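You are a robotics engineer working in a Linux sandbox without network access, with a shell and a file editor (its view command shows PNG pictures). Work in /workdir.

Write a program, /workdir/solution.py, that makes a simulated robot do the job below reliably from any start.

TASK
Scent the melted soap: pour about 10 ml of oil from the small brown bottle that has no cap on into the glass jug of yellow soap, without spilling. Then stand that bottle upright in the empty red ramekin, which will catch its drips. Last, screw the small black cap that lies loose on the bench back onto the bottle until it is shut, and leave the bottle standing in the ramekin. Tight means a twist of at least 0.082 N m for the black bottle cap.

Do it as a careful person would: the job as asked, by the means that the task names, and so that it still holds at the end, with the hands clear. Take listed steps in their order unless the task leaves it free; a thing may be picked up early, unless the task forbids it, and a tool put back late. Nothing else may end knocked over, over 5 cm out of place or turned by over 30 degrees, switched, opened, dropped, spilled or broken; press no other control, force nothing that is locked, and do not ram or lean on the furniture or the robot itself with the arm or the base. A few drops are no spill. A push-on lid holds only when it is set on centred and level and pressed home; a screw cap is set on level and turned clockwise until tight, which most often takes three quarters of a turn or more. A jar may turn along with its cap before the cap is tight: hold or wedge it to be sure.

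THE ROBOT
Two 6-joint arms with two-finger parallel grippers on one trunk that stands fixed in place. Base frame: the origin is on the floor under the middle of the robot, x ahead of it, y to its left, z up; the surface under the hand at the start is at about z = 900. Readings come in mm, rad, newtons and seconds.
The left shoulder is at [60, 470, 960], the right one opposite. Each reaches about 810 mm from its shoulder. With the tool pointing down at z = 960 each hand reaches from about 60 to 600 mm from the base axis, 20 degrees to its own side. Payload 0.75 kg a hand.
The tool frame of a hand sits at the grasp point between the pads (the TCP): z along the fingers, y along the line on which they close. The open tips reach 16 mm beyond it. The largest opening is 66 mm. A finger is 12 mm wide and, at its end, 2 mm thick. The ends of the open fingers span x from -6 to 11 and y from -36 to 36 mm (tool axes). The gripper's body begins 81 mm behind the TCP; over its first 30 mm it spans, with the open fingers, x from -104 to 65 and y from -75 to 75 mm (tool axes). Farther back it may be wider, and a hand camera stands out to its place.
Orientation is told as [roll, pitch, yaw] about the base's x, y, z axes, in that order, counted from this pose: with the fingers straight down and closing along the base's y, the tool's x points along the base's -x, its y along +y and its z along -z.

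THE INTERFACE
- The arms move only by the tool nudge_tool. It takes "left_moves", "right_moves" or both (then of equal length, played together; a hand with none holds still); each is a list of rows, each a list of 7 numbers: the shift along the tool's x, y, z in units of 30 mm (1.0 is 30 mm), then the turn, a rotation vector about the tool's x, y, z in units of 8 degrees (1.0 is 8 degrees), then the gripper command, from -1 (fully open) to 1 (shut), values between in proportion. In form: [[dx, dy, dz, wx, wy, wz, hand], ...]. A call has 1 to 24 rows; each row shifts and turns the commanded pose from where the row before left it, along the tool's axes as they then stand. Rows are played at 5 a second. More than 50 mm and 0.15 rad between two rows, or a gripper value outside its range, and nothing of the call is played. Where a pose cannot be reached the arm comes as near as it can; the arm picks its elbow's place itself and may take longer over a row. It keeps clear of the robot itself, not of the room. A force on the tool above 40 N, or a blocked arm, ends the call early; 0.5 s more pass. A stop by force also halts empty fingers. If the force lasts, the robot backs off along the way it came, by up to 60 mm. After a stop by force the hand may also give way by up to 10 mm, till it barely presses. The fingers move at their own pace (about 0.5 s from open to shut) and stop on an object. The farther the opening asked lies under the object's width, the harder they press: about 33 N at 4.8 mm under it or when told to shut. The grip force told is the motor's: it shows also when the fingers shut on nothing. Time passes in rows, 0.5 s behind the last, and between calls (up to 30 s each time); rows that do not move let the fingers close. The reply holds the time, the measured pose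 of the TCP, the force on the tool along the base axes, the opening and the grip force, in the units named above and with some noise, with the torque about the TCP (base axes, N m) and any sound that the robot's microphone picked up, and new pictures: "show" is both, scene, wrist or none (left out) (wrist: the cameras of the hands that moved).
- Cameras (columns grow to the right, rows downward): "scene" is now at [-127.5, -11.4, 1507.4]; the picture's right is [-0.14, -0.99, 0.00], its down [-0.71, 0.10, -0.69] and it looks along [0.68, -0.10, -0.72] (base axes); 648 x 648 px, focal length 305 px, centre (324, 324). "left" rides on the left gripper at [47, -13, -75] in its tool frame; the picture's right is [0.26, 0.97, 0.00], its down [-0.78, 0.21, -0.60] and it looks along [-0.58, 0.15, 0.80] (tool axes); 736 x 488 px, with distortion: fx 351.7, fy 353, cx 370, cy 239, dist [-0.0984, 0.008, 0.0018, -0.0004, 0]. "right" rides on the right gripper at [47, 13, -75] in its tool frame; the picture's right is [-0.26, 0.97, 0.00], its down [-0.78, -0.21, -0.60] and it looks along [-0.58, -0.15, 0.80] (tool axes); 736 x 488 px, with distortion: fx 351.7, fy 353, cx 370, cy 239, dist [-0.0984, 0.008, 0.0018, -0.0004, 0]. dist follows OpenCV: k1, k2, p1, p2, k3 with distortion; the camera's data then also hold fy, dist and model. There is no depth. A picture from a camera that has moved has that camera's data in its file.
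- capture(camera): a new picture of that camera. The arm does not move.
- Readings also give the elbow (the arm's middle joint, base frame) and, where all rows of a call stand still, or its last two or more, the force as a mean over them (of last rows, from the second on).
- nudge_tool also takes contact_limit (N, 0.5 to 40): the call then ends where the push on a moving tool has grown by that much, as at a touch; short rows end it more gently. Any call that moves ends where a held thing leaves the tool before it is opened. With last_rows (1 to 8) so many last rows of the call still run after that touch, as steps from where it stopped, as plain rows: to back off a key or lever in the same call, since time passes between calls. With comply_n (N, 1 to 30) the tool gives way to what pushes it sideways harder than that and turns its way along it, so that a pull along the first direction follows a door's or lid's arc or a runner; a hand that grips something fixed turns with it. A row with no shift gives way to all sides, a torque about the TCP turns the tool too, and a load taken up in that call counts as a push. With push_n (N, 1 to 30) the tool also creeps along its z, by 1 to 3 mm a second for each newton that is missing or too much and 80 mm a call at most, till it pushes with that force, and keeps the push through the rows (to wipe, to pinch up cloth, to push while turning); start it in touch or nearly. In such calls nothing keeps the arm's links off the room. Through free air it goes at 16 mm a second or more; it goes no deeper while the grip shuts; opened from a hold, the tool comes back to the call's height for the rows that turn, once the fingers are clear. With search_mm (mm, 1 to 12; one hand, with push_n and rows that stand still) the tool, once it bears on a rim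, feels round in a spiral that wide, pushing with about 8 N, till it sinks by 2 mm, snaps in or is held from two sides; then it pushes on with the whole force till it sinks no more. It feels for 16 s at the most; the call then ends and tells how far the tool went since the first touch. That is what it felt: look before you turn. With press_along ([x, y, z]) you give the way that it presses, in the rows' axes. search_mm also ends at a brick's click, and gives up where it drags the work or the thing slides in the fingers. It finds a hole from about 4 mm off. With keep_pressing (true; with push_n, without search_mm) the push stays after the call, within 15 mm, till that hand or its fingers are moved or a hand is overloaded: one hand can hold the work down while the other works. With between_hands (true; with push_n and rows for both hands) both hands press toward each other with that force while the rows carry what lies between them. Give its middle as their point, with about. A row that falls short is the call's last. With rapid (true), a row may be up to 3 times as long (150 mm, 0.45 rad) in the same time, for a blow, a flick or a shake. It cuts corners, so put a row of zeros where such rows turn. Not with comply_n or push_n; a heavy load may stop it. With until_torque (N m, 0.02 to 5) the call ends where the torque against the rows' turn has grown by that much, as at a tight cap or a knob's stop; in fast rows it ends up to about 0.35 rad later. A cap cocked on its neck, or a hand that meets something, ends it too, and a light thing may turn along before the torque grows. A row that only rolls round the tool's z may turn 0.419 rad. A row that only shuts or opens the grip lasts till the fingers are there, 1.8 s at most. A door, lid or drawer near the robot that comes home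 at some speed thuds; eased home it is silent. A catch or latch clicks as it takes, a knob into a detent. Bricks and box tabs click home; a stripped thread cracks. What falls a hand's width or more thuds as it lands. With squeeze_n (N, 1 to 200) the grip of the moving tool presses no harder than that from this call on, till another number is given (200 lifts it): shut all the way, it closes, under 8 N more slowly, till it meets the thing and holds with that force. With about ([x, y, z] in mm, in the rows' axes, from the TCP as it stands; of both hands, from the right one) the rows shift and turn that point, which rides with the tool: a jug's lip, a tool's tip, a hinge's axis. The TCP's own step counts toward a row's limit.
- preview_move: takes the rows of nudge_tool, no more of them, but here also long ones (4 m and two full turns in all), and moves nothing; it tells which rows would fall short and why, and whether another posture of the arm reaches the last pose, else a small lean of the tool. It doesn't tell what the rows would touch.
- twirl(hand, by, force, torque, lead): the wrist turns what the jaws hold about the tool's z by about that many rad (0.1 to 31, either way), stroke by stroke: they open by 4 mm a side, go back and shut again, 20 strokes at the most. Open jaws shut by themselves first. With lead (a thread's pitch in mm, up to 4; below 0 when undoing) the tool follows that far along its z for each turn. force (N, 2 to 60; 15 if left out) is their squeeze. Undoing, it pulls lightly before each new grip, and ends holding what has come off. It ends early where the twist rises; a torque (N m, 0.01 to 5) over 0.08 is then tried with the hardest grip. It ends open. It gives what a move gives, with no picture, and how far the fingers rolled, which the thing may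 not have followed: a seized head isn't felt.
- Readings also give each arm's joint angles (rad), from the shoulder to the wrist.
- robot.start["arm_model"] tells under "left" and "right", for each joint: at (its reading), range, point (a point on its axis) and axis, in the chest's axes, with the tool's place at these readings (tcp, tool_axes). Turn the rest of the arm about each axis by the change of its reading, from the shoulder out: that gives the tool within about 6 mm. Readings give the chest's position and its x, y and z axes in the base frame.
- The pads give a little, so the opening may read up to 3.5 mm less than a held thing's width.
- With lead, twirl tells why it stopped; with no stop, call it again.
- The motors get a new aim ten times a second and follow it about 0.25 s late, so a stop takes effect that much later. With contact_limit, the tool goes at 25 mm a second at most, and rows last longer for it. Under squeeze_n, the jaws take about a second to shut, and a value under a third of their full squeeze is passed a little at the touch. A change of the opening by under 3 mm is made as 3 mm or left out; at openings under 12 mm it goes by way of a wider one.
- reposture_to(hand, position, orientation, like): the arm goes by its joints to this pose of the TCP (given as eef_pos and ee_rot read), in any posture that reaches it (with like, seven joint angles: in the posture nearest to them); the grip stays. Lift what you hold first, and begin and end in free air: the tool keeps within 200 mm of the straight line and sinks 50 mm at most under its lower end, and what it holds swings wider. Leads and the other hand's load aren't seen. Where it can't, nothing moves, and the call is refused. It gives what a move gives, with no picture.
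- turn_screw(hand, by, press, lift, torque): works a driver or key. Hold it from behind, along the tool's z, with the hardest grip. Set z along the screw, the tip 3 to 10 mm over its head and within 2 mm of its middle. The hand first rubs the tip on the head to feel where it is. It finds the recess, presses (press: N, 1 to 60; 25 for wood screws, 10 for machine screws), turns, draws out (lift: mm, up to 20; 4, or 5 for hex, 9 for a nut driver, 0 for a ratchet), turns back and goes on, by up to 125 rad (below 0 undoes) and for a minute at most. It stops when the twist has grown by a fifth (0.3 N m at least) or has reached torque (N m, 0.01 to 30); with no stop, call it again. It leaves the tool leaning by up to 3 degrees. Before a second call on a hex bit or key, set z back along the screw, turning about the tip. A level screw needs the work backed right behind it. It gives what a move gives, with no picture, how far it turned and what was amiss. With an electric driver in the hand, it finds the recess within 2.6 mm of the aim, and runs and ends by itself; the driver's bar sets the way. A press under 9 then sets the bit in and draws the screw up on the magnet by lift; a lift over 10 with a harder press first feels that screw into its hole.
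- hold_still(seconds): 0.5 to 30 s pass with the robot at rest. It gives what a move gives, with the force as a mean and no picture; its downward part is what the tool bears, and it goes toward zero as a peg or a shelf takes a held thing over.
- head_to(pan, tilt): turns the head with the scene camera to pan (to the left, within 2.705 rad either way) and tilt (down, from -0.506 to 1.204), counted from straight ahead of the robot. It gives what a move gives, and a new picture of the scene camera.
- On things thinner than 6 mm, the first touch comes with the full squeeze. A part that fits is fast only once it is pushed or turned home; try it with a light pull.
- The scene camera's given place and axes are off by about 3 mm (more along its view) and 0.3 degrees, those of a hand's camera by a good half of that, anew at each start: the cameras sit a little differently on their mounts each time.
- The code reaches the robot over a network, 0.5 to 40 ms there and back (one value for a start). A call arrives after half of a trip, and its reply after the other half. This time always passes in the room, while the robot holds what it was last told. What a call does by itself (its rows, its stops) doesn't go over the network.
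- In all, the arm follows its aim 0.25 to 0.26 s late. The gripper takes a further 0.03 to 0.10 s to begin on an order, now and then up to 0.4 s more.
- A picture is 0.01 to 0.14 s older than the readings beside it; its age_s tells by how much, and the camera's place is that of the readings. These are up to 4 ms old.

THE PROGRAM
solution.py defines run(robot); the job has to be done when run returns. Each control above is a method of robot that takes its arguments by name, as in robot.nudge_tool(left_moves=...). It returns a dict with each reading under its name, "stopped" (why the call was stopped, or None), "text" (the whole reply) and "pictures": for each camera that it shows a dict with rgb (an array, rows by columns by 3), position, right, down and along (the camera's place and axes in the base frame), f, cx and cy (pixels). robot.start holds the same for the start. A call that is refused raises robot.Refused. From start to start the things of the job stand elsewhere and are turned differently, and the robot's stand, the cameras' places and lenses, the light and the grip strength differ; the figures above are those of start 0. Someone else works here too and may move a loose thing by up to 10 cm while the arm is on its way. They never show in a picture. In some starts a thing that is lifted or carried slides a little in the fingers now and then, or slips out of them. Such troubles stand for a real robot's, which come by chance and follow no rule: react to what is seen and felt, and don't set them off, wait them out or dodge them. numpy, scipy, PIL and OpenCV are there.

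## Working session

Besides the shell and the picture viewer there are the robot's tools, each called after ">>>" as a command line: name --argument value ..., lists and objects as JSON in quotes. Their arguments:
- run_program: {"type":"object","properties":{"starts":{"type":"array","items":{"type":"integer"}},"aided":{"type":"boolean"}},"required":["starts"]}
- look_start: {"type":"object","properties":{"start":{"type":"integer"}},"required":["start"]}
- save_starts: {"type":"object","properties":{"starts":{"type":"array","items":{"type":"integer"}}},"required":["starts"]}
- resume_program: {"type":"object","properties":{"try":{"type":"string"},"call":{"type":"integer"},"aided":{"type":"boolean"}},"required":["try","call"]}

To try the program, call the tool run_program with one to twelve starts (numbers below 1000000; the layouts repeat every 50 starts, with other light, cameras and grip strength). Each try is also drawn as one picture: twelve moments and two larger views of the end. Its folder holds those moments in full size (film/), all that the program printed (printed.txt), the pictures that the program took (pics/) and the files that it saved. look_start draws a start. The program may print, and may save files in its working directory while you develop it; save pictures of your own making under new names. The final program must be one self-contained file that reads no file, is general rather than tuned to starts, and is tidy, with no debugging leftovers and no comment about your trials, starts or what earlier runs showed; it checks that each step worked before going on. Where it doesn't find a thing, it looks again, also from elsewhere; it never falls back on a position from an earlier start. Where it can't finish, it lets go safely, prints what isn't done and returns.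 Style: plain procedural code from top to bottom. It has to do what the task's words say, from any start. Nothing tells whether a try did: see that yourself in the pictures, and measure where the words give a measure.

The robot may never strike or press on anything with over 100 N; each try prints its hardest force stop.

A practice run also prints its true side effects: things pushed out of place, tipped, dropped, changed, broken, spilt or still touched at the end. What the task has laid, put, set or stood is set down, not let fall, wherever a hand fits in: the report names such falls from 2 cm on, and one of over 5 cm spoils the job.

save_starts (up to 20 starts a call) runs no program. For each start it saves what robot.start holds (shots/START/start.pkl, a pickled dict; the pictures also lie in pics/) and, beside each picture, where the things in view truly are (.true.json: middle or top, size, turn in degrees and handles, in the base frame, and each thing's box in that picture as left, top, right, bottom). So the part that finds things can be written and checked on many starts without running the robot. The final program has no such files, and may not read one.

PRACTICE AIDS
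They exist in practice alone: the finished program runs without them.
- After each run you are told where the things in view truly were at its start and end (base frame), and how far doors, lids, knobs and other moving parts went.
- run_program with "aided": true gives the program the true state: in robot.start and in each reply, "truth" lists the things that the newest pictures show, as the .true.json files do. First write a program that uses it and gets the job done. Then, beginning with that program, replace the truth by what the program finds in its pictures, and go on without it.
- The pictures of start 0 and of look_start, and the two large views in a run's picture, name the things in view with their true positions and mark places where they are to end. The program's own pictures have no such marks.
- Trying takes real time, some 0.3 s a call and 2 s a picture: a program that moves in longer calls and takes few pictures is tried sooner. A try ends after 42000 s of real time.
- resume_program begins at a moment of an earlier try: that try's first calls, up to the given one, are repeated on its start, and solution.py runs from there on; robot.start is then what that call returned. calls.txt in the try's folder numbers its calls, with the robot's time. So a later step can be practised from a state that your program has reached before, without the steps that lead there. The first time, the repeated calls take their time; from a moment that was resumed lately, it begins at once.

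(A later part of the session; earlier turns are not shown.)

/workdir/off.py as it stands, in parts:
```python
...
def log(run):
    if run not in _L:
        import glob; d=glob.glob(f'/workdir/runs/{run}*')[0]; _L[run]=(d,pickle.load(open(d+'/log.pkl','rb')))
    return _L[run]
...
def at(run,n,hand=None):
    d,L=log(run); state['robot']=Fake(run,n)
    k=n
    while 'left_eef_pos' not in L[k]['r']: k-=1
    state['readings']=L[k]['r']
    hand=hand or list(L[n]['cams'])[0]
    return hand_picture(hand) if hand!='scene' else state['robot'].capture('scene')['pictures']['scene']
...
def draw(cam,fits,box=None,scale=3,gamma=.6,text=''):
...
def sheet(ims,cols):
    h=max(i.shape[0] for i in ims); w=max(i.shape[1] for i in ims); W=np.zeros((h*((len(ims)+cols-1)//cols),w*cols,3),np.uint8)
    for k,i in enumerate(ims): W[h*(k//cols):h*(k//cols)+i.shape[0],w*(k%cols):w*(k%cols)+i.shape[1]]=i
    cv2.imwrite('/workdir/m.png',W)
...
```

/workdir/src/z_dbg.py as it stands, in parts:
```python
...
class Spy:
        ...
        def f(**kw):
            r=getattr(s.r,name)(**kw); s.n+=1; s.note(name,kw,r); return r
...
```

```bash
cd /workdir && cat src/c_job.py
```

```text
# ---------------------------------------------------------------- finding, holding and letting go

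RAMEKIN_FLOOR, RAMEKIN_TOP, RAMEKIN_WALL = 8.0, 46.0, 42.0
BOTTLE_HEIGHT, GRIP_HEIGHT, JUG_TOP = 78.6, 44.0, 109.0
BOTTLE_GAP, CAP_GAP = 31.0, 21.3
# For the scene camera: outline, least score, and the radius that the thing takes up on the bench.
ON_BENCH = {"open bottle": (BOTTLE, 0.8, 20), "jug": (JUG, 0.65, 100),
            "ramekin": (RAMEKIN, 0.6, 60), "loose cap": (CAP, 0.86, 30)}


def need(result, otherwise):
    if not result:
        raise Miss(otherwise)
    return result


def scene_picture():
    if state["scene"] is None:
        state["scene"] = state["robot"].capture(camera="scene")["pictures"]["scene"]
    return state["scene"]


def locate(name):
    """Where the scene camera sees the thing; it parks open hands and turns the head to look again."""
    thing, least, _ = ON_BENCH[name]
    pan, tilt = state["robot"].start["head pan, tilt"]
    for swing in (0, -0.3, 0.3, 0, None):
        score, foot = find_on_bench(scene_picture(), thing)
        if score > least:
            state["places"][name] = foot
            return foot
        if swing is not None:
            for hand in arms:
                if arms[hand]["grip"] < 1:
                    park(hand)
            take_readings(state["robot"].head_to(pan=pan + swing, tilt=tilt))
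    raise GiveUp("the " + name + " is nowhere to be seen")


def free_spot(hand, distance, angle, name):
    """A place for the named thing at that distance from the shoulder, near that bearing and clear of the others."""
    angles = np.radians(angle + np.array([0, 4, -4, 8, -8, 12, -12, 16, -16]))
    spots = [np.r_[SHOULDER[hand][:2] + distance * np.array([np.cos(a), np.sin(a)]), BENCH] for a in angles]
    others = [(place, ON_BENCH[other][2]) for other, place in state["places"].items() if other != name]
    return max(spots, key=lambda spot: min([110] + [apart(spot, place) - radius for place, radius in others]))


def in_tool(hand, seen):
    point, axes = tool_frame(hand)
    return dict(foot=axes.T @ (seen["foot"] - point), axis=axes.T @ seen["axis"])


def in_base(hand, held):
    point, axes = tool_frame(hand)
    return dict(foot=point + axes @ held["foot"], axis=axes @ held["axis"])


def carried_foot(hand):
    return in_base(hand, arms[hand]["holds"])["foot"]


def carrying_tilt(hand):
    """The tool's tilt at which what it carries is upright."""
    axis = arms[hand]["holds"]["axis"]
    return np.degrees(np.arctan2(-axis[0], -axis[2]))


def block_round(camera, thing, radius, low, high):
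    """Blocks what a cylinder on the thing's axis covers."""
    across = unit(np.cross(thing["axis"], thing["foot"] - camera["position"]))
    angle = np.linspace(0, 2 * np.pi, 24)[:, None]
    ring = thing["foot"] + radius * (np.cos(angle) * across + np.sin(angle) * np.cross(thing["axis"], across))
    block(camera, np.r_[ring + low * thing["axis"], ring + high * thing["axis"]])


def sight_held(hand, thing, held):
    """Where the thing now lies in the fingers, since it may slide; None if it is not seen there."""
    was, camera = in_base(hand, held), hand_picture(hand)
    for side, free_tilt in ((4, 4), (12, 15)):
        seen = sight(hand, thing, was["foot"], side, axis=was["axis"], camera=camera, least=0.5, free_tilt=free_tilt)
        if seen:
            return in_tool(hand, seen)
    return None


def lift(hand, thing, seen, gap):
    """Shuts the fingers on the thing, lifts it just off the bench and checks that it came along."""
    held = in_tool(hand, seen)
    need(abs(set_gap(hand, 0) - gap) < 2.5, "the fingers did not shut on it")
    arms[hand]["holds"] = held
    shift(hand, 13 * UP, step=7)
    arms[hand]["holds"] = sight_held(hand, thing, held) or held
    need(abs(reading(hand, "finger_gap") - gap) < 4, "it did not stay in the fingers")


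def withdraw(hand):
    """Takes the hand up and away. It lets go first, unless it carries something."""
    arm = arms[hand]
    if reading(hand, "finger_gap") < 10:
        arm["holds"] = None
    if arm["grip"] == 1 and not arm["holds"]:
        relax(hand)
        set_gap(hand, max(reading(hand, "finger_gap") + 13, 18))
    park(hand, carrying_tilt(hand) if arm["holds"] else 15)


def put_down(hand, foot):
    """Sets what the hand carries down on foot, coming from above, and lets go."""
    go(hand, None, *level(hand, carrying_tilt(hand)))
    for _ in range(3):
        if apart(foot, carried_foot(hand)) > 4:
            shift(hand, flat(foot - carried_foot(hand)), step=20)
    shift(hand, foot + 11 * UP - carried_foot(hand), step=12)
    need(lower(hand, 30), "nothing was felt under what the hand carries")
    arms[hand]["holds"] = None
    withdraw(hand)


def persist(step, *args):
    """Does a step; after a miss it takes the hands away and begins that step anew."""
    for tries_left in (3, 2, 1, 0):
        try:
            return step(*args)
        except Miss as miss:
            print('   !miss', step.__name__, miss)
            if not tries_left:
                raise GiveUp(str(miss))
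            withdraw("right")
            withdraw("left")


# ---------------------------------------------------------------- the bottle and the oil

ML_PER_DEGREE = 1.07
DOSE = 10.0


def take_bottle():
    """Picks the bottle up with the hand that is nearer to it and to the jug. Gives that hand."""
    withdraw("right")
    withdraw("left")
    jug, place = locate("jug"), locate("open bottle")
    hand = min(arms, key=lambda side: max(apart(jug, SHOULDER[side]) - 50, apart(place, SHOULDER[side])))
    tilt, out = least_tilt(hand, place + GRIP_HEIGHT * UP, 47, 62) or 62, outward(hand, place)
    foot = place + arms[hand]["offset"]
    set_gap(hand, WIDEST)
    go(hand, foot - 105 * out + 150 * UP, *level(hand, tilt))
    go(hand, foot - 105 * out + 105 * UP)
    seen = need(sight(hand, BOTTLE, foot, 44, 32), "the bottle is not where it was seen")
    for back, height, side in ((56, 72, 16), (24, 52, 8), (3, GRIP_HEIGHT, 6)):
        note_slant(hand, seen)
        go(hand, seen["foot"] + height * seen["axis"] - back * out, *level(hand, tilt), step=16)
        if height == GRIP_HEIGHT:
            settle(hand, 1.5, 2)
        seen = need(sight(hand, BOTTLE, seen["foot"], side), "the bottle was lost from sight")
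    arms[hand]["offset"] = seen["foot"] - place
    lift(hand, BOTTLE, seen, BOTTLE_GAP)
    del state["places"]["open bottle"]
    return hand


def held_bottle(hand):
    """Looks how the bottle lies in the fingers now."""
    if not arms[hand]["holds"]:
        raise GiveUp("the bottle slipped out of the fingers")
    arms[hand]["holds"] = need(sight_held(hand, BOTTLE, arms[hand]["holds"]), "the bottle is not seen in the fingers")
    return arms[hand]["holds"]


def bottle_tilt(hand, pose):
    return np.degrees(np.arccos(tool_axes(hand, pose) @ arms[hand]["holds"]["axis"] @ plumb(hand, pose)))


def roll_for(hand, pose, tilt):
    """The roll that tilts the bottle so far, with the camera coming out on top."""
    rolls = np.arange(0.0, 166.0) * (1 if hand == "right" else -1)
    tilts = [bottle_tilt(hand, np.r_[pose[:4], roll, pose[5]]) for roll in rolls]
    return np.interp(tilt, np.maximum.accumulate(tilts), rolls)


def tip_to(hand, tilt):
    roll_to(hand, roll_for(hand, measured(hand), tilt))


def pouring_pose(hand, jug):
    """The pose in which the tipped bottle's mouth is over the near half of the jug."""
    held, foot = held_bottle(hand), jug + arms[hand]["offset"]
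    pose = np.r_[foot + (JUG_TOP + 55) * UP, level(hand, 70)[0], 0, 0]
    pose[4] = roll_for(hand, pose, 85)
    mouth = flat(tool_axes(hand, pose) @ (held["foot"] + BOTTLE_HEIGHT * held["axis"]))
    pose[:3] -= 20 * outward(hand, foot) + mouth
    for _ in range(5):
        if in_reach(hand, pose, pose[3]):
            return pose
        pose[:3] -= 5 * outward(hand, foot)
    raise GiveUp("the jug is out of reach")


def over_jug(hand):
    """Brings the bottle over the jug and checks that the jug is still there."""
    withdraw(hand)
    jug = locate("jug")
    pose = pouring_pose(hand, jug)
    go(hand, pose[:3] + 25 * UP - 70 * outward(hand, pose), pose[3])
    go(hand, pose[:3], step=16)
    _, now = find_on_bench(scene_picture(), JUG, jug, (90, 90))
    need(apart(now, jug) < 20, "the jug is not where it was seen")


def oil_runs(hand):
    """Whether oil leaves the bottle: only then do pictures of a still hand differ under its mouth."""
    pictures = []
    for pause in (0, 0.15, 0.3):
        time.sleep(pause)
        pictures.append(hand_picture(hand))
    camera, bottle = pictures[-1], in_base(hand, arms[hand]["holds"])
    block_round(camera, bottle, 17.2, 0, 53)
    block_round(camera, bottle, 9.2, 50, BOTTLE_HEIGHT - 0.3)
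    below = dict(camera, blocked=np.zeros_like(camera["blocked"]))
    block_round(below, dict(foot=bottle["foot"] + (BOTTLE_HEIGHT - 3) * bottle["axis"], axis=-UP), 15, 0, 60)
    zone = (below["blocked"] > 0) & (camera["blocked"] == 0)
    images = [np.log(cv2.GaussianBlur(picture["rgb"].astype(np.float32), (0, 0), 1.2) + 40) for picture in pictures]
    images = [image - np.median(image[zone], 0) for image in images]
    brightest = np.max([cv2.erode(image, None) for image in images], 0)
    darkest = np.min([cv2.dilate(image, None) for image in images], 0)
    print('   stir', state['robot'].n, round(bottle_tilt(hand, measured(hand)), 1), (brightest - darkest)[zone].max().round(3))
    return (brightest - darkest)[zone].max() > 0.04


def pour(hand):
    """Tips the bottle till the oil is seen to run, then on by the angle that lets out the dose."""
    held_bottle(hand)
    tip_to(hand, 55)
    held_bottle(hand)
    for tilt in np.arange(72.0, 100.0, 1.5):
        tip_to(hand, tilt)
        if oil_runs(hand):
            break
    else:
        tip_to(hand, 40)
        raise GiveUp("no oil was seen to leave the bottle")
    first = bottle_tilt(hand, measured(hand))
    for share in (0.35, 0.7, 1.0):
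        tip_to(hand, first + share * DOSE / ML_PER_DEGREE)
        wait(2)
    wait(5)
    print('   poured', first, bottle_tilt(hand, measured(hand)))
    tip_to(hand, 45)
    wait(2)
    shift(hand, 20 * UP - 25 * outward(hand, measured(hand)), roll=0, step=12, turn=5)
    withdraw(hand)


def stand_bottle(hand, slider):
    """Stands the bottle in the ramekin, a little toward the hand that will hold it there
    and away from the side on which the slider takes the wall."""
    if hand != slider:
        bring_ramekin(slider)
    place = locate("ramekin")
    foot = place + arms[hand]["offset"]
    view = foot - 48 * outward(hand, place) + 50 * pinch_side(hand, place) + 130 * UP
    go(hand, view, *level(hand, least_tilt(hand, view, 22, 55) or 55))
    camera = hand_picture(hand)
    block_round(camera, in_base(hand, held_bottle(hand)), 17.5, 0, BOTTLE_HEIGHT)
    seen = need(sight(hand, RAMEKIN_FROM_ABOVE, foot, 30, 24, camera=camera, least=0.5, free_tilt=1),
                "the ramekin is not where it was seen")
    foot = seen["foot"] + 70 * flat(seen["axis"]) - 7 * outward("left", place) - 4 * pinch_side(slider, place)
    go(hand, foot - 12 * outward(hand, place) + 112 * UP, *level(hand, carrying_tilt(hand)), step=16)
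    held_bottle(hand)
    put_down(hand, foot + RAMEKIN_FLOOR * UP)


# ---------------------------------------------------------------- the ramekin
# The right hand turns the cap with its fingers straight down while the left one holds the bottle.
# They can do that only near the middle of the bench's edge, so the ramekin is slid there and back.

def pinch_side(hand, place):
    return np.cross(UP, outward(hand, place)) * (1 if hand == "left" else -1)


def pinch_ramekin(hand, place, tilt):
    """Takes the ramekin by its wall. Gives its middle as this hand reads it."""
    out = outward(hand, place)
    foot = place + arms[hand]["offset"]
    set_gap(hand, 40)
    go(hand, foot - 95 * out + 160 * UP, *level(hand, tilt))
    go(hand, foot - 95 * out + 115 * UP)
    foot = need(sight(hand, RAMEKIN, foot, 44, 32, least=0.45, free_tilt=2),
                "the ramekin is not where it was seen")["foot"]
    set_gap(hand, 18)
    for back, height, side in ((50, 88, 14), (14, 66, 8)):
        wall = foot + RAMEKIN_WALL * pinch_side(hand, foot)
        go(hand, wall - back * outward(hand, wall) + height * UP, step=16)
        foot = need(sight(hand, RAMEKIN, foot, side, least=0.4, free_tilt=2), "the ramekin was lost from sight")["foot"]
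    wall = foot + RAMEKIN_WALL * pinch_side(hand, wall)
    go(hand, wall + (RAMEKIN_TOP - 1) * UP - 7 * outward(hand, wall), step=10)
    settle(hand, 1.5, 1)
    arms[hand]["offset"] = foot - place
    need(1.5 < set_gap(hand, 0) < 11, "the fingers did not shut on the ramekin's wall")
    return foot


def slide_ramekin(hand, goal):
    """Slides the ramekin over the bench to the goal."""
    place = locate("ramekin")
    if apart(place, goal) < 20:
        return
    tilt = max(least_tilt(hand, spot + 50 * UP, 42, 65) or 65 for spot in (place, goal))
    foot = pinch_ramekin(hand, place, tilt)
    pinch = wall = measured(hand)[:3]
    for _ in range(3):
        turned = Rotation.from_euler("z", bearing(hand, wall) - bearing(hand, pinch), degrees=True)
        wall = foot + goal - place + turned.apply(pinch - foot)
    go(hand, wall, step=12, free=False)
    lower(hand, 15)
    withdraw(hand)
    need(apart(locate("ramekin"), goal) < 20, "the ramekin did not come along")


def bring_ramekin(hand):
    place = locate("ramekin")
    if not 440 < apart(place, SHOULDER["right"]) < 508 or apart(place, SHOULDER["left"]) > 730:
        locate("loose cap")
        persist(slide_ramekin, hand, free_spot("right", 483, 51, "ramekin"))


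# ---------------------------------------------------------------- the cap

THREAD_PITCH = 2.6
TIGHT = 0.16


def pick_up_cap(hand, place, tilt):
    """Grips the cap by its upper half and lifts it."""
    foot, out = place + arms[hand]["offset"], outward(hand, place)
    back, rise = -np.sin(np.radians(tilt)) * out, np.cos(np.radians(tilt))
    set_gap(hand, 46)
    go(hand, foot + 70 * (back + rise * UP) + 70 * UP - 30 * out, max(tilt, 10), 0, 0)
    go(hand, foot + 65 * (back + rise * UP) + 10 * UP - 10 * out, *level(hand, tilt))
    seen = need(sight(hand, CAP, foot, 44, 24, least=0.7), "the cap is not where it was seen")
    for distance, side in ((36, 12), (22, 6), (12, 4)):
        go(hand, seen["foot"] + (10 + distance * rise) * seen["axis"] + distance * back, *level(hand, tilt), step=side + 2)
        if distance < 20:
            settle(hand)
        seen = need(sight(hand, CAP, seen["foot"], side), "the cap was lost from sight")
        if distance > 20:
            note_slant(hand, seen)
    arms[hand]["offset"] = seen["foot"] + 22 * flat(seen["axis"]) - place
    lift(hand, CAP, seen, CAP_GAP)


def fetch_cap(hand):
    """Moves the cap nearer if fingers that point straight down do not reach it."""
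    if not arms[hand]["holds"]:
        place = locate("loose cap")
        if apart(place, SHOULDER[hand]) < 535:
            return
        pick_up_cap(hand, place, least_tilt(hand, place + 25 * UP, 25, 55) or 55)
    put_down(hand, free_spot(hand, 460, 28, "loose cap") + arms[hand]["offset"])


def steady_bottle(hand, place):
    """Grips the bottle just over the ramekin's rim, with the hand nearly level. Gives its pose in the tool."""
    out = outward(hand, place)
    foot = place + arms[hand]["offset"] + RAMEKIN_FLOOR * UP
    set_gap(hand, 54)
    go(hand, foot - 120 * out + 150 * UP, *level(hand, 55))
    go(hand, foot - 90 * out + 90 * UP)
    seen = need(sight(hand, BOTTLE_TOP, foot, 36, 24), "the bottle is not seen standing in the ramekin")
    for back, height, tilt, side in ((60, 66, 68, 12), (26, 55, 75, 10), (8, 49.5, 75, 4)):
        note_slant(hand, seen)
        go(hand, seen["foot"] + height * seen["axis"] - back * out, *level(hand, tilt), step=12)
        seen = need(sight(hand, BOTTLE_TOP, seen["foot"], side, least=0.5), "the bottle was lost from sight")
    trim(hand, seen["foot"] + height * seen["axis"] - back * out - measured(hand)[:3], 3)
    held = in_tool(hand, seen)
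    need(abs(set_gap(hand, 0) - BOTTLE_GAP) < 2.5, "the fingers did not shut on the standing bottle")
    return need(sight_held(hand, BOTTLE_TOP, held), "the bottle's neck is not seen")


def bring_cap(hand, place, roll):
    """Brings the carried cap over the bottle's mouth by the hand's own camera."""
    foot = place + arms[hand]["offset"] + RAMEKIN_FLOOR * UP
    go(hand, SHOULDER[hand] + 450 * outward(hand, measured(hand)) + 100 * UP, roll=roll, turn=7.5)
    go(hand, foot + 146 * UP - 8 * tool_frame(hand)[1][:, 0])
    arms[hand]["holds"] = need(sight_held(hand, CAP, arms[hand]["holds"]) or arms[hand]["holds"], "")
    for gap, side in ((28, 36), (13, 8)):
        seen = need(sight(hand, BOTTLE_FROM_ABOVE, foot, side, 0.7 * side, least=0.5, free_tilt=0.5),
                    "the bottle is not seen from above")
        foot = seen["foot"]
        shift(hand, foot + (BOTTLE_HEIGHT + gap) * seen["axis"] - carried_foot(hand), step=10)


def sight_mouth(hand, holder, bottle):
    """The holder's camera sees the bottle's mouth and the opening of the cap over it. Gives where that puts
    the mouth in the readings of the cap's hand, and the line of sight, along which that is less sure."""
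    camera, bottle = hand_picture(holder), in_base(holder, bottle)
    block_round(camera, bottle, 8.3, 60, BOTTLE_HEIGHT)
    mouth = bottle["foot"] + BOTTLE_HEIGHT * bottle["axis"]
    seen = need(sight(holder, CAP_OPENING, mouth + 12 * UP, 12, 16, bottle["axis"], camera, 0.9, 3),
                "the cap's opening is not seen over the neck")
    straighten = Rotation.from_rotvec(np.cross(plumb(holder, mouth), UP))
    return carried_foot(hand) + straighten.apply(mouth - seen["foot"]), straighten.apply(unit(mouth - camera["position"]))


def set_cap_on(hand, holder, bottle):
    """Centres the cap over the neck and lets it sink on. Where it meets the rim instead,
    the height of that touch tells how far along the line of sight the mouth lies."""
    farther, roll = 0.0, arms[hand]["sent"][4]
    for attempt in range(6):
        aside = 0.8 * (attempt > 1) * np.array([np.cos(1.6 * attempt), np.sin(1.6 * attempt), 0])
        for _ in range(3):
            mouth, line = sight_mouth(hand, holder, bottle)
            mouth = mouth + farther * line
            miss = mouth + aside - carried_foot(hand)
            miss = flat(miss) + 0.07 * miss[2] * outward(hand, mouth)
            print('   hover', miss, round(carried_foot(hand)[2] - mouth[2], 1), rel())
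            trim(hand, 0.9 * miss)
            if np.linalg.norm(miss) < 1.2:
                break
        need(lower(hand, carried_foot(hand)[2] - mouth[2] + 15), "the cap went past the neck")
        height = carried_foot(hand)[2] - mouth[2]
        print('   sunk', attempt, round(height, 1)); T()
        if height > -4.5:
            farther += height / line[2]
            mouth = mouth + height / line[2] * line
            sink(hand, 5)
            trim(hand, flat(mouth - carried_foot(hand)), 1)
            roll_to(hand, roll - 30)
            roll_to(hand, roll)
            print('   sunk wiggled', carried_foot(hand) - mouth)
        if carried_foot(hand)[2] < mouth[2] - 4.5:
            return
        sink(hand, -13)
    raise Miss("the cap does not sink onto the neck")


def steady_twist(hand):
    """The twist as a mean of several readings."""
    twists = [twist(hand)]
    for _ in range(3):
        wait(0.5)
        twists.append(twist(hand))
    return np.mean(twists)


def regrip_cap(hand, point, roll):
    """Lets go of the cap on the neck, turns back and grips it again with the tool at that point."""
    set_gap(hand, 31)
    roll_to(hand, roll)
    for _ in range(4):
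        high = measured(hand)[2] - point[2]
        if -2.5 < high < 1.2:
            break
        send_joints(hand, joints(hand, arms[hand]["sent"]) + [0, high / 500 if high > 0 else -0.016, 0, 0])
    if apart(point, measured(hand)) > 1.2:
        trim(hand, flat(point - measured(hand)[:3]), 3)
    need(abs(set_gap(hand, 0) - CAP_GAP) < 2, "the fingers lost the cap on the neck")


def screw_down(hand):
    """Turns the cap clockwise in quarter turns till the twist has grown by TIGHT."""
    middle = arms[hand]["sent"][4]
    roll, turned, free = middle - 45, 0.0, []
    relax(hand)
    sink(hand, 6)
    roll_to(hand, roll)
    seat = measured(hand)[:3]
    arms[hand]["holds"] = None
    while turned < 900:
        if roll > middle + 40:
            if turned < 120:
                sink(hand, 0.1)
            roll = middle - 45
            regrip_cap(hand, seat - THREAD_PITCH * turned / 360 * UP, roll)
            print('   regrip', turned, (measured(hand)[:3] - seat).round(1), np.round(free[-6:], 2).tolist()); T()
        step = 6 if len(free) > 3 and twist(hand) > np.median(free) + 0.05 else 15
        roll, turned = roll + step, turned + step
        roll_to(hand, roll)
        if len(free) > 3 and twist(hand) > np.median(free) + TIGHT - 0.04:
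            firm = steady_twist(hand)
            print('   firm', turned, round(firm, 3), round(np.median(free), 3))
            if firm > np.median(free) + TIGHT:
                roll_to(hand, roll - 1)
                set_gap(hand, 31)
                roll_to(hand, middle)
                return
        free.append(twist(hand))
    raise GiveUp("the cap does not come tight")


def cap_bottle(hand, holder, slider):
    """Puts the cap on the neck while the holder steadies the bottle. Gives the bottle's pose in the holder."""
    persist(fetch_cap, hand)
    bring_ramekin(slider)
    place = locate("ramekin")
    bottle = steady_bottle(holder, place)
    T(); keep((place, bottle))
    cap = locate("loose cap")
    need(apart(cap, SHOULDER[hand]) < 545, "the cap is out of reach")
    pick_up_cap(hand, cap, 0)
    bring_cap(hand, place, bearing(hand, place) - bearing(holder, place))
    keep((place, bottle))
    set_cap_on(hand, holder, bottle)
    keep((place, bottle))
    return bottle


def run(robot):
    begin(robot)
    pourer = persist(take_bottle)
    persist(over_jug, pourer)
    keep(pourer)
    pour(pourer)
    home = locate("ramekin")
    slider = "left" if apart(home, SHOULDER["left"]) < 725 else "right"
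    keep((pourer, slider, home))
    persist(stand_bottle, pourer, slider)
    T(); keep((pourer, slider, home))
    bottle = persist(cap_bottle, "right", "left", slider)
    screw_down("right")
    withdraw("right")
    b = in_base("left", bottle); s = sight("left", CAP, b["foot"] + 66 * b["axis"], 6, axis=b["axis"], least=0)
    print('   closed', s["foot"] - b["foot"] - BOTTLE_HEIGHT * b["axis"], rel())
    withdraw("left")
    keep((pourer, slider, home))
    persist(slide_ramekin, slider, home)
    T()
```

```bash
cd /workdir && cat src/z_dbg.py src/nopour.py o.sh v.py lg.py; ls runs | tail -12
```

```text
# ======================= development wrapper (not part of the final program)
import pickle, traceback
np.set_printoptions(suppress=True,linewidth=220,precision=1)
LOG=[]; TRUTH={}; VERB=0
import builtins
_OUT=[]
def print(*a,end='\n'):
    _OUT.append(' '.join(map(str,a))+end)
    if a and str(a[0]).startswith(('GIVEUP','Not done','Done','   poured','   firm','   closed','   !')): builtins.print(' '.join(map(str,a))[:200])
class Spy:
    def __init__(s,r): s.r=r; s.start=r.start; s.Refused=r.Refused; s.n=0; s.note('start',{},r.start)
    def note(s,name,kw,r):
        for t in r.get('truth',[]):
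            if t['centre'][0]<830 and t['name']!='soap mould': TRUTH[t['name']]=dict(t,n=s.n)
        LOG.append(dict(name=name,kw=kw,r={k:v for k,v in r.items() if k!='pictures'},cams={c:{k:v for k,v in p.items() if k!='rgb'} for c,p in r.get('pictures',{}).items()}))
        for c,p in r.get('pictures',{}).items():
            if name!='start': cv2.imwrite(f'L{s.n:03d}_{c}.png',p['rgb'][...,::-1])
        ex=[x for x in r.get('text','').split('\n') if x and not x.startswith(('left_','right_','chest','head','clock','left joints','right joints','stops so'))]
        if ex and name not in('start','capture'): print(f'   !{s.n}',ex)
    def __getattr__(s,name):
        def f(**kw):
            r=getattr(s.r,name)(**kw); s.n+=1; s.note(name,kw,r); return r
        return f
def tr(name):
    for k,t in TRUTH.items():
        if name in k: return f"{name}@{t['n']} {np.array(t['centre'])} y{t['yaw']:.0f} t{t['tilt']} z{t['foot_top_z'][0]:.0f}"
def true(name):
    for k,t in TRUTH.items():
        if name in k: return t
def rel():
    b,c=true('oil bottle'),true('bottle cap'); return f"true {np.array(c['centre'])-b['centre']-[0,0,47.3]} t{b['tilt']}/{c['tilt']} dyaw{(c['yaw']-b['yaw']+180)%360-180:.0f}"
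def rep(h):
    m=measured(h); F=np.array(reading(h,'force'))
    print(f"#{state['robot'].n} t={state['readings']['clock']:.0f} {h[0]} m={m} e={(m-arms[h]['aim'])[:5]} F={F.round()} tw={twist(h):.2f} g={reading(h,'finger_gap')}/{reading(h,'grip_force')}")
_go,_set_gap,_find_near=go,set_gap,find_near
def go(h,*a,**k):
    r=_go(h,*a,**k)
    if VERB: rep(h)
    return r
def set_gap(h,*a,**k):
    r=_set_gap(h,*a,**k)
    if VERB: rep(h)
    return r
def _verbose(name):
    f=globals()[name]
    def g(h,*a,**k):
        r=f(h,*a,**k)
        if VERB: print('  ',name,*[np.round(x,1) for x in a],'->',r and round(r,2),end=' '); rep(h)
        return r
    globals()[name]=g
for _n in ('trim','sink','roll_to','relax'): _verbose(_n)
def T():
    scene_picture(); print('   TRUE',tr('oil bottle'),tr('ramekin'),tr('bottle cap'))
def overlay(camera,thing,foot,axis,img=None):
    if img is None:
        img=(255*(camera['rgb'][...,::-1]/255.)**.7).astype(np.uint8).copy()
        if 'blocked' in camera: img[camera['blocked']>0,0]+=40
    for p in project(camera,outline(camera,thing,foot,axis)[0]): img[int(np.clip(round(p[1]),0,img.shape[0]-1)),int(np.clip(round(p[0]),0,img.shape[1]-1))]=(0,255,0)
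    return img
def find_near(camera,thing,foot,*a,**k):
    f=_find_near(camera,thing,foot,*a,**k); name=[n for n,v in globals().items() if v is thing and n.isupper()][0]; n=state['robot'].n
    print(f"   fit#{n} {name} sc={f['score']:.2f} sh={f['share']:.2f} foot={f['foot']} d={f['foot']-foot} ax={np.degrees(f['axis'][:2])}")
    LOG[-1].setdefault('fits',[]).append((name,foot,a,k,f))
    cv2.imwrite(f'F{n:03d}_{name}.jpg',overlay(camera,thing,f['foot'],f['axis']))
    return f
_fob=find_on_bench
def find_on_bench(camera,thing,*a):
    r=_fob(camera,thing,*a); name=[n for n,v in globals().items() if v is thing and n.isupper()][0]
    print(f"   scene#{state['robot'].n} {name} {r[0]:.2f} {r[1][:2]}"); return r
def keep(tag=None):
    LOG[-1]['state']=pickle.dumps((arms,{k:v for k,v in state.items() if k not in('robot','readings')},tag)); print('KEPT at',state['robot'].n)
def restore(robot):
    begin(robot); a,s,tag=pickle.loads(SAVED); arms.update(a); state.update(s); return tag
_main=globals().get('probe') or run
def run(robot):
    spy=Spy(robot)
    try: _main(spy)
    except (GiveUp,Miss) as e: print('GIVEUP',e)
    finally: open('out.txt','w').write(''.join(_OUT)); pickle.dump(LOG,open('log.pkl','wb'))
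def over_jug(hand): withdraw(hand)
def pour(hand): pass
#!/bin/bash
# o.sh run_start [grep]
grep -v stir /workdir/runs/$1/out.txt | grep -E "${2:-.}" | cut -c1-190 | sed 's/oil bottle/bot/; s/bottle cap/cap/; s/  */ /g'
# v.py cols scale w h gamma run:n ...   crops round the fit of call n
from off import *
cols,scale,w,h,g=int(sys.argv[1]),float(sys.argv[2]),int(sys.argv[3]),int(sys.argv[4]),float(sys.argv[5]); ims=[]
for a in sys.argv[6:]:
    run,ns=a.split(':')
    for n in map(int,ns.split(',')):
        d,L=log(run); cam=at(run,n); fits=[(globals()[f[0]],f[4]) for f in L[n].get('fits',[])]
        ims.append(draw(cam,fits,(w,h) if w else (0,0,cam['rgb'].shape[1],cam['rgb'].shape[0]),scale,g,f'{run}:{n}'))
sheet(ims,cols)
# lg.py run from to [hands]
from off import *
d,L=log(sys.argv[1]); a,b=int(sys.argv[2]),int(sys.argv[3]); hs=sys.argv[4] if len(sys.argv)>4 else 'r'; every=sys.argv[5] if len(sys.argv)>5 else ''
for n in range(a,min(b+1,len(L))):
    e=L[n]; r=e['r']; o=f'{n} '
    if e['name']=='nudge_tool':
        k=[k for k in e['kw'] if 'moves' in k][0]; rows=np.array(e['kw'][k]); o+=k[0]+' '
        if every and abs(rows[:,5].sum()*8-15)<1: continue
    else: o+=e['name'][:3]+' '
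    if 'left_eef_pos' in r and e['name']!='capture':
        state['readings']=r
        for h in ('left','right'):
            if h[0] in hs: m=measured(h); o+=f"{h[0]}:{' '.join('%.1f'%x for x in m)} g{reading(h,'finger_gap'):.0f} tw{twist(h):.2f} Fz{reading(h,'force')[2]:.0f} | "
    if e['name']=='capture':
      for t in r.get('truth',[]):
        for key in('oil bottle','ramekin','bottle cap'):
            if key in t['name'] and t['centre'][0]<800: o+=f"{key[-3:]} {t['centre'][0]:.0f},{t['centre'][1]:.0f},{t['foot_top_z'][0]:.0f} y{t['yaw']:.0f} t{t['tilt']}; "
    for f in e.get('fits',[]): o+=f[0][:10]+' '+say(f[4])
    print(o)
024_start0
025_start0
026_start0
027_start0
028_start0
028_start11
028_start43
028_start47
029_start0
029_start11
029_start43
029_start47
```

```bash
cd /workdir && ./o.sh 029_start0 | head -80
```

```text
 scene#0 JUG 0.89 [649. -56.9]
 scene#0 BOTTLE 1.00 [420.8 -8. ]
 fit#4 BOTTLE sc=0.92 sh=0.95 foot=[423.4 -24.1 893.4] d=[ 2.6 -16.1 -6.6] ax=[ 2.8 -1.8]
 fit#6 BOTTLE sc=0.96 sh=0.93 foot=[428.7 -26.1 895.3] d=[ 5.3 -2. 1.9] ax=[ 2.8 -1.5]
 fit#8 BOTTLE sc=0.98 sh=0.93 foot=[429.5 -25.9 897.1] d=[0.8 0.2 1.8] ax=[ 3.7 -0.7]
 fit#12 BOTTLE sc=0.71 sh=0.93 foot=[428.2 -24.7 897.4] d=[-1.3 1.2 0.3] ax=[ 4. -0.9]
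 fit#15 BOTTLE sc=0.76 sh=0.96 foot=[430.2 -27.5 907.4] d=[ 0.9 -1.5 0.5] ax=[ 5. -0.2]
KEPT at 18
 scene#19 RAMEKIN 0.89 [403.8 97.1]
KEPT at 19
 scene#19 RAMEKIN 0.89 [403.8 97.1]
 scene#19 CAP 1.00 [ 540.2 -192.9]
 scene#19 RAMEKIN 0.89 [403.8 97.1]
 fit#23 RAMEKIN sc=0.96 sh=0.82 foot=[391.3 105.5 909.2] d=[-12.5 8.4 9.2] ax=[0.4 0.1]
 fit#26 RAMEKIN sc=0.88 sh=0.84 foot=[398. 101.8 904.3] d=[ 6.7 -3.6 -4.9] ax=[-0.1 -0.7]
 fit#28 RAMEKIN sc=0.61 sh=0.55 foot=[395.3 102.2 905.7] d=[-2.7 0.4 1.4] ax=[-0.4 -0.4]
 scene#40 RAMEKIN 0.91 [359.4 -83.3]
 scene#40 RAMEKIN 0.91 [359.4 -83.3]
 fit#43 BOTTLE sc=0.83 sh=0.94 foot=[ 360.5 -174.4 989.4] d=[-0.1 0.1 -0.2] ax=[23.2 12.9]
 fit#43 RAMEKIN_FROM_ABOVE sc=0.62 sh=0.75 foot=[337.9 -91.8 911.1] d=[-28.9 8.2 13.7] ax=[ 3.1 -1.1]
 fit#45 BOTTLE sc=0.75 sh=0.89 foot=[326.8 -95.4 979.4] d=[-0.3 0. 0.1] ax=[ 4.6 -0.7]
 TRUE bot@56 [364. -90. 939.] y116 t63 z902 ramekin@56 [358. -84. 923.] y-51 t0 z900 cap@56 [ 537. -190. 908.] y-87 t0 z900
KEPT at 56
 scene#56 CAP 1.00 [ 540.2 -192.9]
 fit#60 CAP sc=0.99 sh=1.00 foot=[ 531.1 -195.4 896.5] d=[-16.4 14.3 -0.9] ax=[ 3.5 -2.9]
 fit#62 CAP sc=0.99 sh=1.00 foot=[ 534.1 -199.2 895.9] d=[ 3. -3.8 -0.6] ax=[ 3.9 -2.4]
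 fit#64 CAP sc=0.87 sh=1.00 foot=[ 534.9 -200.1 896. ] d=[ 0.8 -0.9 0.2] ax=[ 4.6 -2.6]
 fit#66 CAP sc=0.93 sh=1.00 foot=[ 535.4 -200.7 896.4] d=[ 0.5 -0.6 0.4] ax=[ 5. -2.7]
 fit#69 CAP sc=0.87 sh=0.98 foot=[ 536.4 -199.9 908.4] d=[-0. 1.3 0.1] ax=[ 4.7 -3.2]
 scene#83 RAMEKIN 0.86 [360.6 -84.1]
 scene#83 RAMEKIN 0.86 [360.6 -84.1]
 fit#87 BOTTLE_TOP sc=0.57 sh=0.40 foot=[358.2 -62.2 893.6] d=[ 6. 16.8 -20.1] ax=[-0.3 -0. ]
 !miss cap_bottle the bottle is not seen standing in the ramekin
 scene#91 CAP 1.00 [ 469.4 -259.8]
 scene#91 RAMEKIN 0.85 [360.8 -83.9]
 scene#91 RAMEKIN 0.85 [360.8 -83.9]
 fit#95 BOTTLE_TOP sc=0.57 sh=0.37 foot=[359.2 -64.9 893.8] d=[ 6.8 13.9 -19.9] ax=[1.4 1.3]
 !miss cap_bottle the bottle is not seen standing in the ramekin
 scene#99 CAP 1.00 [ 469.4 -259.7]
 scene#99 RAMEKIN 0.85 [360.9 -83.8]
 scene#99 RAMEKIN 0.85 [360.9 -83.8]
 fit#103 BOTTLE_TOP sc=0.61 sh=0.47 foot=[366.2 -71. 891.2] d=[ 13.8 7.7 -22.5] ax=[-0.5 -0.1]
 fit#105 BOTTLE_TOP sc=0.50 sh=0.28 foot=[373.9 -84.5 883.8] d=[ 7.8 -13.5 -7.4] ax=[-0.2 -0.2]
 !miss cap_bottle the bottle was lost from sight
 scene#109 CAP 1.00 [ 469.4 -259.8]
 scene#109 RAMEKIN 0.86 [360.8 -83.9]
 scene#109 RAMEKIN 0.86 [360.8 -83.9]
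 fit#113 BOTTLE_TOP sc=0.64 sh=0.42 foot=[363.9 -67.3 892.2] d=[ 11.6 11.5 -21.6] ax=[-1.1 -0.5]
 !miss cap_bottle the bottle is not seen standing in the ramekin
GIVEUP the bottle is not seen standing in the ramekin
```

```bash
cd /workdir && python lg.py 029_start0 40 57 r; cat off.py; for s in 47 43 11; do echo == $s; ./o.sh 029_start$s | grep -E "RAMEKIN|miss|TRUE" | head -24; done
```

```text
40 cap tle 303,-474,1116 y66 t5; kin 357,-83,900 y-51 t0; cap 537,-190,900 y-87 t0; 
41 r r:376.2 -167.7 1028.6 21.1 8.1 -0.6 g31 tw-0.02 Fz-6 | 
42 cap tle 381,-157,981 y106 t24; kin 357,-83,900 y-51 t0; cap 537,-190,900 y-87 t0; 
43 cap tle 381,-157,981 y106 t24; kin 357,-83,900 y-51 t0; cap 537,-190,900 y-87 t0; BOTTLE sc=0.83 sh=0.94 foot=[ 360.5 -174.4  989.4] ax=[23.2 12.9]RAMEKIN_FR sc=0.62 sh=0.75 foot=[337.9 -91.8 911.1] ax=[ 3.1 -1.1]
44 r r:328.9 -99.6 1021.8 46.8 3.8 -0.4 g31 tw-0.07 Fz0 | 
45 cap tle 321,-80,982 y122 t1; kin 357,-83,900 y-51 t0; cap 537,-190,900 y-87 t0; BOTTLE sc=0.75 sh=0.89 foot=[326.8 -95.4 979.4] ax=[ 4.6 -0.7]
46 r r:328.0 -97.7 1023.1 47.7 3.8 -0.5 g31 tw-0.06 Fz1 | 
47 r r:337.1 -93.6 1025.5 48.3 3.4 -0.3 g31 tw-0.09 Fz-4 | 
48 r r:339.0 -93.0 985.1 49.8 3.8 -0.2 g31 tw0.01 Fz16 | 
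49 r r:339.7 -92.7 984.8 49.9 3.8 0.0 g31 tw0.11 Fz19 | 
50 r r:340.4 -92.6 984.9 50.1 3.8 -0.4 g31 tw-0.11 Fz19 | 
51 r r:339.5 -91.7 984.8 50.1 3.6 -0.1 g31 tw-0.08 Fz9 | 
52 r r:339.9 -92.0 981.1 49.6 3.5 -0.2 g44 tw-0.12 Fz4 | 
53 r r:326.9 -109.9 997.0 47.9 3.3 -0.2 g44 tw-0.08 Fz-3 | 
54 r r:299.0 -146.4 1064.9 50.4 3.4 -0.3 g44 tw0.08 Fz-6 | 
55 r r:295.7 -468.7 1151.7 15.2 0.3 0.2 g44 tw-0.03 Fz-11 | 
56 cap tle 364,-90,902 y116 t63; kin 358,-84,900 y-51 t0; cap 537,-190,900 y-87 t0; 
57 r r:296.2 -469.4 1151.9 15.2 0.1 0.2 g47 tw-0.03 Fz-11 | 
# offline helpers: load the code base and replay pictures of a run
import pickle,sys
src=''.join(open(f'/workdir/src/{n}.py').read() for n in ('a_see','b_move','c_job'))
exec(src)
np.set_printoptions(suppress=True,linewidth=220,precision=1)
_L={}
def log(run):
    if run not in _L:
        import glob; d=glob.glob(f'/workdir/runs/{run}*')[0]; _L[run]=(d,pickle.load(open(d+'/log.pkl','rb')))
    return _L[run]
class Fake:
    def __init__(s,run,n): s.run,s.n=run,n
    def capture(s,camera):
        d,L=log(s.run); c=dict(L[s.n]['cams'][camera]); c['rgb']=cv2.imread(f'{d}/L{s.n:03d}_{camera}.png')[...,::-1].copy()
        return dict(L[s.n]['r'],pictures={camera:c})
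def at(run,n,hand=None):
    d,L=log(run); state['robot']=Fake(run,n)
    k=n
    while 'left_eef_pos' not in L[k]['r']: k-=1
    state['readings']=L[k]['r']
    hand=hand or list(L[n]['cams'])[0]
    return hand_picture(hand) if hand!='scene' else state['robot'].capture('scene')['pictures']['scene']
def truth(run,n,name):
    d,L=log(run)
    for k in range(n,-1,-1):
        for t in L[k]['r'].get('truth',[]):
            if name in t['name']: return t
def draw(cam,fits,box=None,scale=3,gamma=.6,text=''):
    img=(255*(cam['rgb'][...,::-1]/255.)**gamma).astype(np.uint8).copy()
    if 'blocked' in cam: img[cam['blocked']>0,0]=np.minimum(img[cam['blocked']>0,0],200)+40
    if box is None or len(box)==2:
        t,f=fits[0]; c=project(cam,f['foot']+f['axis']*t['middle']).astype(int); w,h=box or (110,110)
        c=np.clip(c,(w,h),(img.shape[1]-w,img.shape[0]-h)); box=(c[0]-w,c[1]-h,c[0]+w,c[1]+h)
    img=cv2.resize(img[box[1]:box[3],box[0]:box[2]],None,fx=scale,fy=scale,interpolation=cv2.INTER_CUBIC)
    for (t,f),col in zip(fits,[(0,255,0),(0,255,255),(255,0,255)]):
        for p in (project(cam,outline(cam,t,f['foot'],f['axis'])[0])+.5-box[:2])*scale: cv2.circle(img,(int(p[0]),int(p[1])),1,col,-1)
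    cv2.putText(img,text,(3,14),0,.5,(0,255,0),1)
    return img
def sheet(ims,cols):
    h=max(i.shape[0] for i in ims); w=max(i.shape[1] for i in ims); W=np.zeros((h*((len(ims)+cols-1)//cols),w*cols,3),np.uint8)
    for k,i in enumerate(ims): W[h*(k//cols):h*(k//cols)+i.shape[0],w*(k%cols):w*(k%cols)+i.shape[1]]=i
    cv2.imwrite('/workdir/m.png',W)
def say(f): return f"sc={f['score']:.2f} sh={f['share']:.2f} foot={f['foot']} ax={np.degrees(f['axis'][:2])}"
CAP_FROM_BELOW=CAP
== 47
 !miss take_bottle the bottle was lost from sight
 scene#34 RAMEKIN 0.92 [415.3 295. ]
 scene#34 RAMEKIN 0.92 [415.3 295. ]
 fit#37 RAMEKIN_FROM_ABOVE sc=0.43 sh=0.59 foot=[405.5 286.9 901.6] d=[-4.1 -8. 4.1] ax=[2. 0.]
 !miss stand_bottle the ramekin is not where it was seen
 scene#41 RAMEKIN 0.92 [415.4 295. ]
 fit#44 RAMEKIN_FROM_ABOVE sc=0.47 sh=0.55 foot=[405.4 287.3 901.4] d=[-4.3 -7.7 3.9] ax=[2. 0.]
 !miss stand_bottle the ramekin is not where it was seen
 scene#48 RAMEKIN 0.92 [415.2 295.1]
 fit#51 RAMEKIN_FROM_ABOVE sc=0.42 sh=0.57 foot=[405.2 286.8 901.6] d=[-4.3 -8.3 4.1] ax=[2. 0.]
 !miss stand_bottle the ramekin is not where it was seen
 scene#55 RAMEKIN 0.91 [415.4 294.9]
 fit#58 RAMEKIN_FROM_ABOVE sc=0.47 sh=0.51 foot=[405.2 287. 901.6] d=[-4.5 -7.9 4.1] ax=[2. 0.]
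 !miss stand_bottle the ramekin is not where it was seen
== 43
 scene#19 RAMEKIN 0.94 [604.9 -64. ]
 scene#19 RAMEKIN 0.94 [604.9 -64. ]
 fit#22 RAMEKIN_FROM_ABOVE sc=0.37 sh=0.68 foot=[603.8 -66.4 902.4] d=[-2.3 2.9 1.9] ax=[ 0.8 -0.1]
 !miss stand_bottle the ramekin is not where it was seen
 scene#26 RAMEKIN 0.94 [604.7 -64.2]
 fit#29 RAMEKIN_FROM_ABOVE sc=0.32 sh=0.55 foot=[601. -70.9 906.2] d=[-5. -1.4 5.7] ax=[ 1. -0.2]
 !miss stand_bottle the ramekin is not where it was seen
 scene#33 RAMEKIN 0.94 [604.8 -64.2]
 fit#36 RAMEKIN_FROM_ABOVE sc=0.40 sh=0.74 foot=[603.7 -66.7 902.6] d=[-2.3 2.8 2. ] ax=[ 0.8 -0.1]
 !miss stand_bottle the ramekin is not where it was seen
 scene#40 RAMEKIN 0.94 [604.8 -64.2]
 fit#43 RAMEKIN_FROM_ABOVE sc=0.38 sh=0.74 foot=[604.1 -66.3 902.1] d=[-2. 3.1 1.6] ax=[ 0.8 -0.2]
 !miss stand_bottle the ramekin is not where it was seen
== 11
 scene#21 RAMEKIN 0.88 [ 436.8 -143.4]
 scene#21 RAMEKIN 0.88 [ 436.8 -143.4]
 scene#21 RAMEKIN 0.88 [ 436.8 -143.4]
 fit#24 RAMEKIN_FROM_ABOVE sc=0.47 sh=0.62 foot=[ 427.8 -141.1 910. ] d=[-5.2 2.6 5.3] ax=[0.2 0.3]
 !miss stand_bottle the ramekin is not where it was seen
 scene#28 RAMEKIN 0.88 [ 436. -145.8]
 scene#28 RAMEKIN 0.88 [ 436. -145.8]
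 fit#31 RAMEKIN_FROM_ABOVE sc=0.46 sh=0.65 foot=[ 427.8 -140.9 909.9] d=[-4.4 5.1 5.1] ax=[0.2 0.3]
 !miss stand_bottle the ramekin is not where it was seen
 scene#35 RAMEKIN 0.89 [ 436.8 -143.2]
 scene#35 RAMEKIN 0.89 [ 436.8 -143.2]
 fit#38 RAMEKIN_FROM_ABOVE sc=0.50 sh=0.62 foot=[ 427.8 -140.9 909.8] d=[-5.2 2.5 5. ] ax=[0.2 0.3]
 TRUE bot@54 [ 418. -139. 947.] y-137 t0 z908 ramekin@54 [ 430. -142. 923.] y163 t0 z900 cap@54 [ 620. -425. 908.] y-85 t0 z900
 scene#85 RAMEKIN 0.89 [ 434.6 -145.5]
 scene#85 RAMEKIN 0.89 [ 434.6 -145.5]
 TRUE bot@101 [ 416. -141. 948.] y-135 t1 z908 ramekin@101 [ 431. -141. 923.] y163 t0 z900 cap@101 [ 485. -311. 908.] y-68 t0 z900
 TRUE bot@142 [ 416. -141. 948.] y-135 t1 z908 ramekin@142 [ 431. -141. 923.] y163 t0 z900 cap@142 [ 416. -141. 986.] y-146 t1 z978
 TRUE bot@159 [ 417. -141. 948.] y-131 t1 z908 ramekin@159 [ 431. -141. 923.] y163 t0 z900 cap@159 [ 417. -140. 986.] y138 t1 z977
 TRUE bot@172 [ 417. -142. 948.] y-131 t2 z908 ramekin@172 [ 431. -141. 923.] y163 t0 z900 cap@172 [ 416. -141. 985.] y48 t3 z976
 TRUE bot@183 [ 416. -142. 948.] y-131 t3 z908 ramekin@183 [ 431. -141. 923.] y163 t0 z900 cap@183 [ 416. -141. 984.] y-42 t3 z976
 TRUE bot@196 [ 416. -143. 948.] y-132 t3 z908 ramekin@196 [ 431. -141. 923.] y163 t0 z900 cap@196 [ 415. -141. 984.] y-132 t3 z975
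 TRUE bot@213 [ 417. -142. 948.] y-132 t3 z907 ramekin@213 [ 431. -141. 923.] y163 t0 z900 cap@213 [ 416. -140. 983.] y133 t4 z974
 scene#231 RAMEKIN 0.89 [ 434.1 -145.4]
 TRUE bot@231 [ 416. -145. 947.] y-129 t0 z908 ramekin@231 [ 429. -141. 923.] y164 t0 z900 cap@231 [ 416. -145. 982.] y130 t0 z974
```

```bash
cd /workdir && python v.py 2 1 0 0 0.7 029_start0:42 029_start47:36 029_start43:21 029_start11:23 029_start0:45 029_start11:40 2>&1 | tail -3; python - <<'E'
from off import *
ims=[]
for run,n in (('029_start0',43),('029_start47',37),('029_start43',22),('029_start11',24)):
    d,L=log(run); cam=at(run,n-1); fits=[(globals()[f[0]],f[4]) for f in L[n].get('fits',[])]
    ims.append(draw(cam,fits,(0,0,736,488),1,.7,run))
for run,n in (('029_start0',45),('029_start11',40)):
    d,L=log(run); cam=at(run,n); fits=[(globals()[f[0]],f[4]) for f in L[n].get('fits',[])]
    ims.append(draw(cam,fits,(0,0,736,488),1,.7,run))
sheet(ims,2)
E
```

```text
(no output)
```

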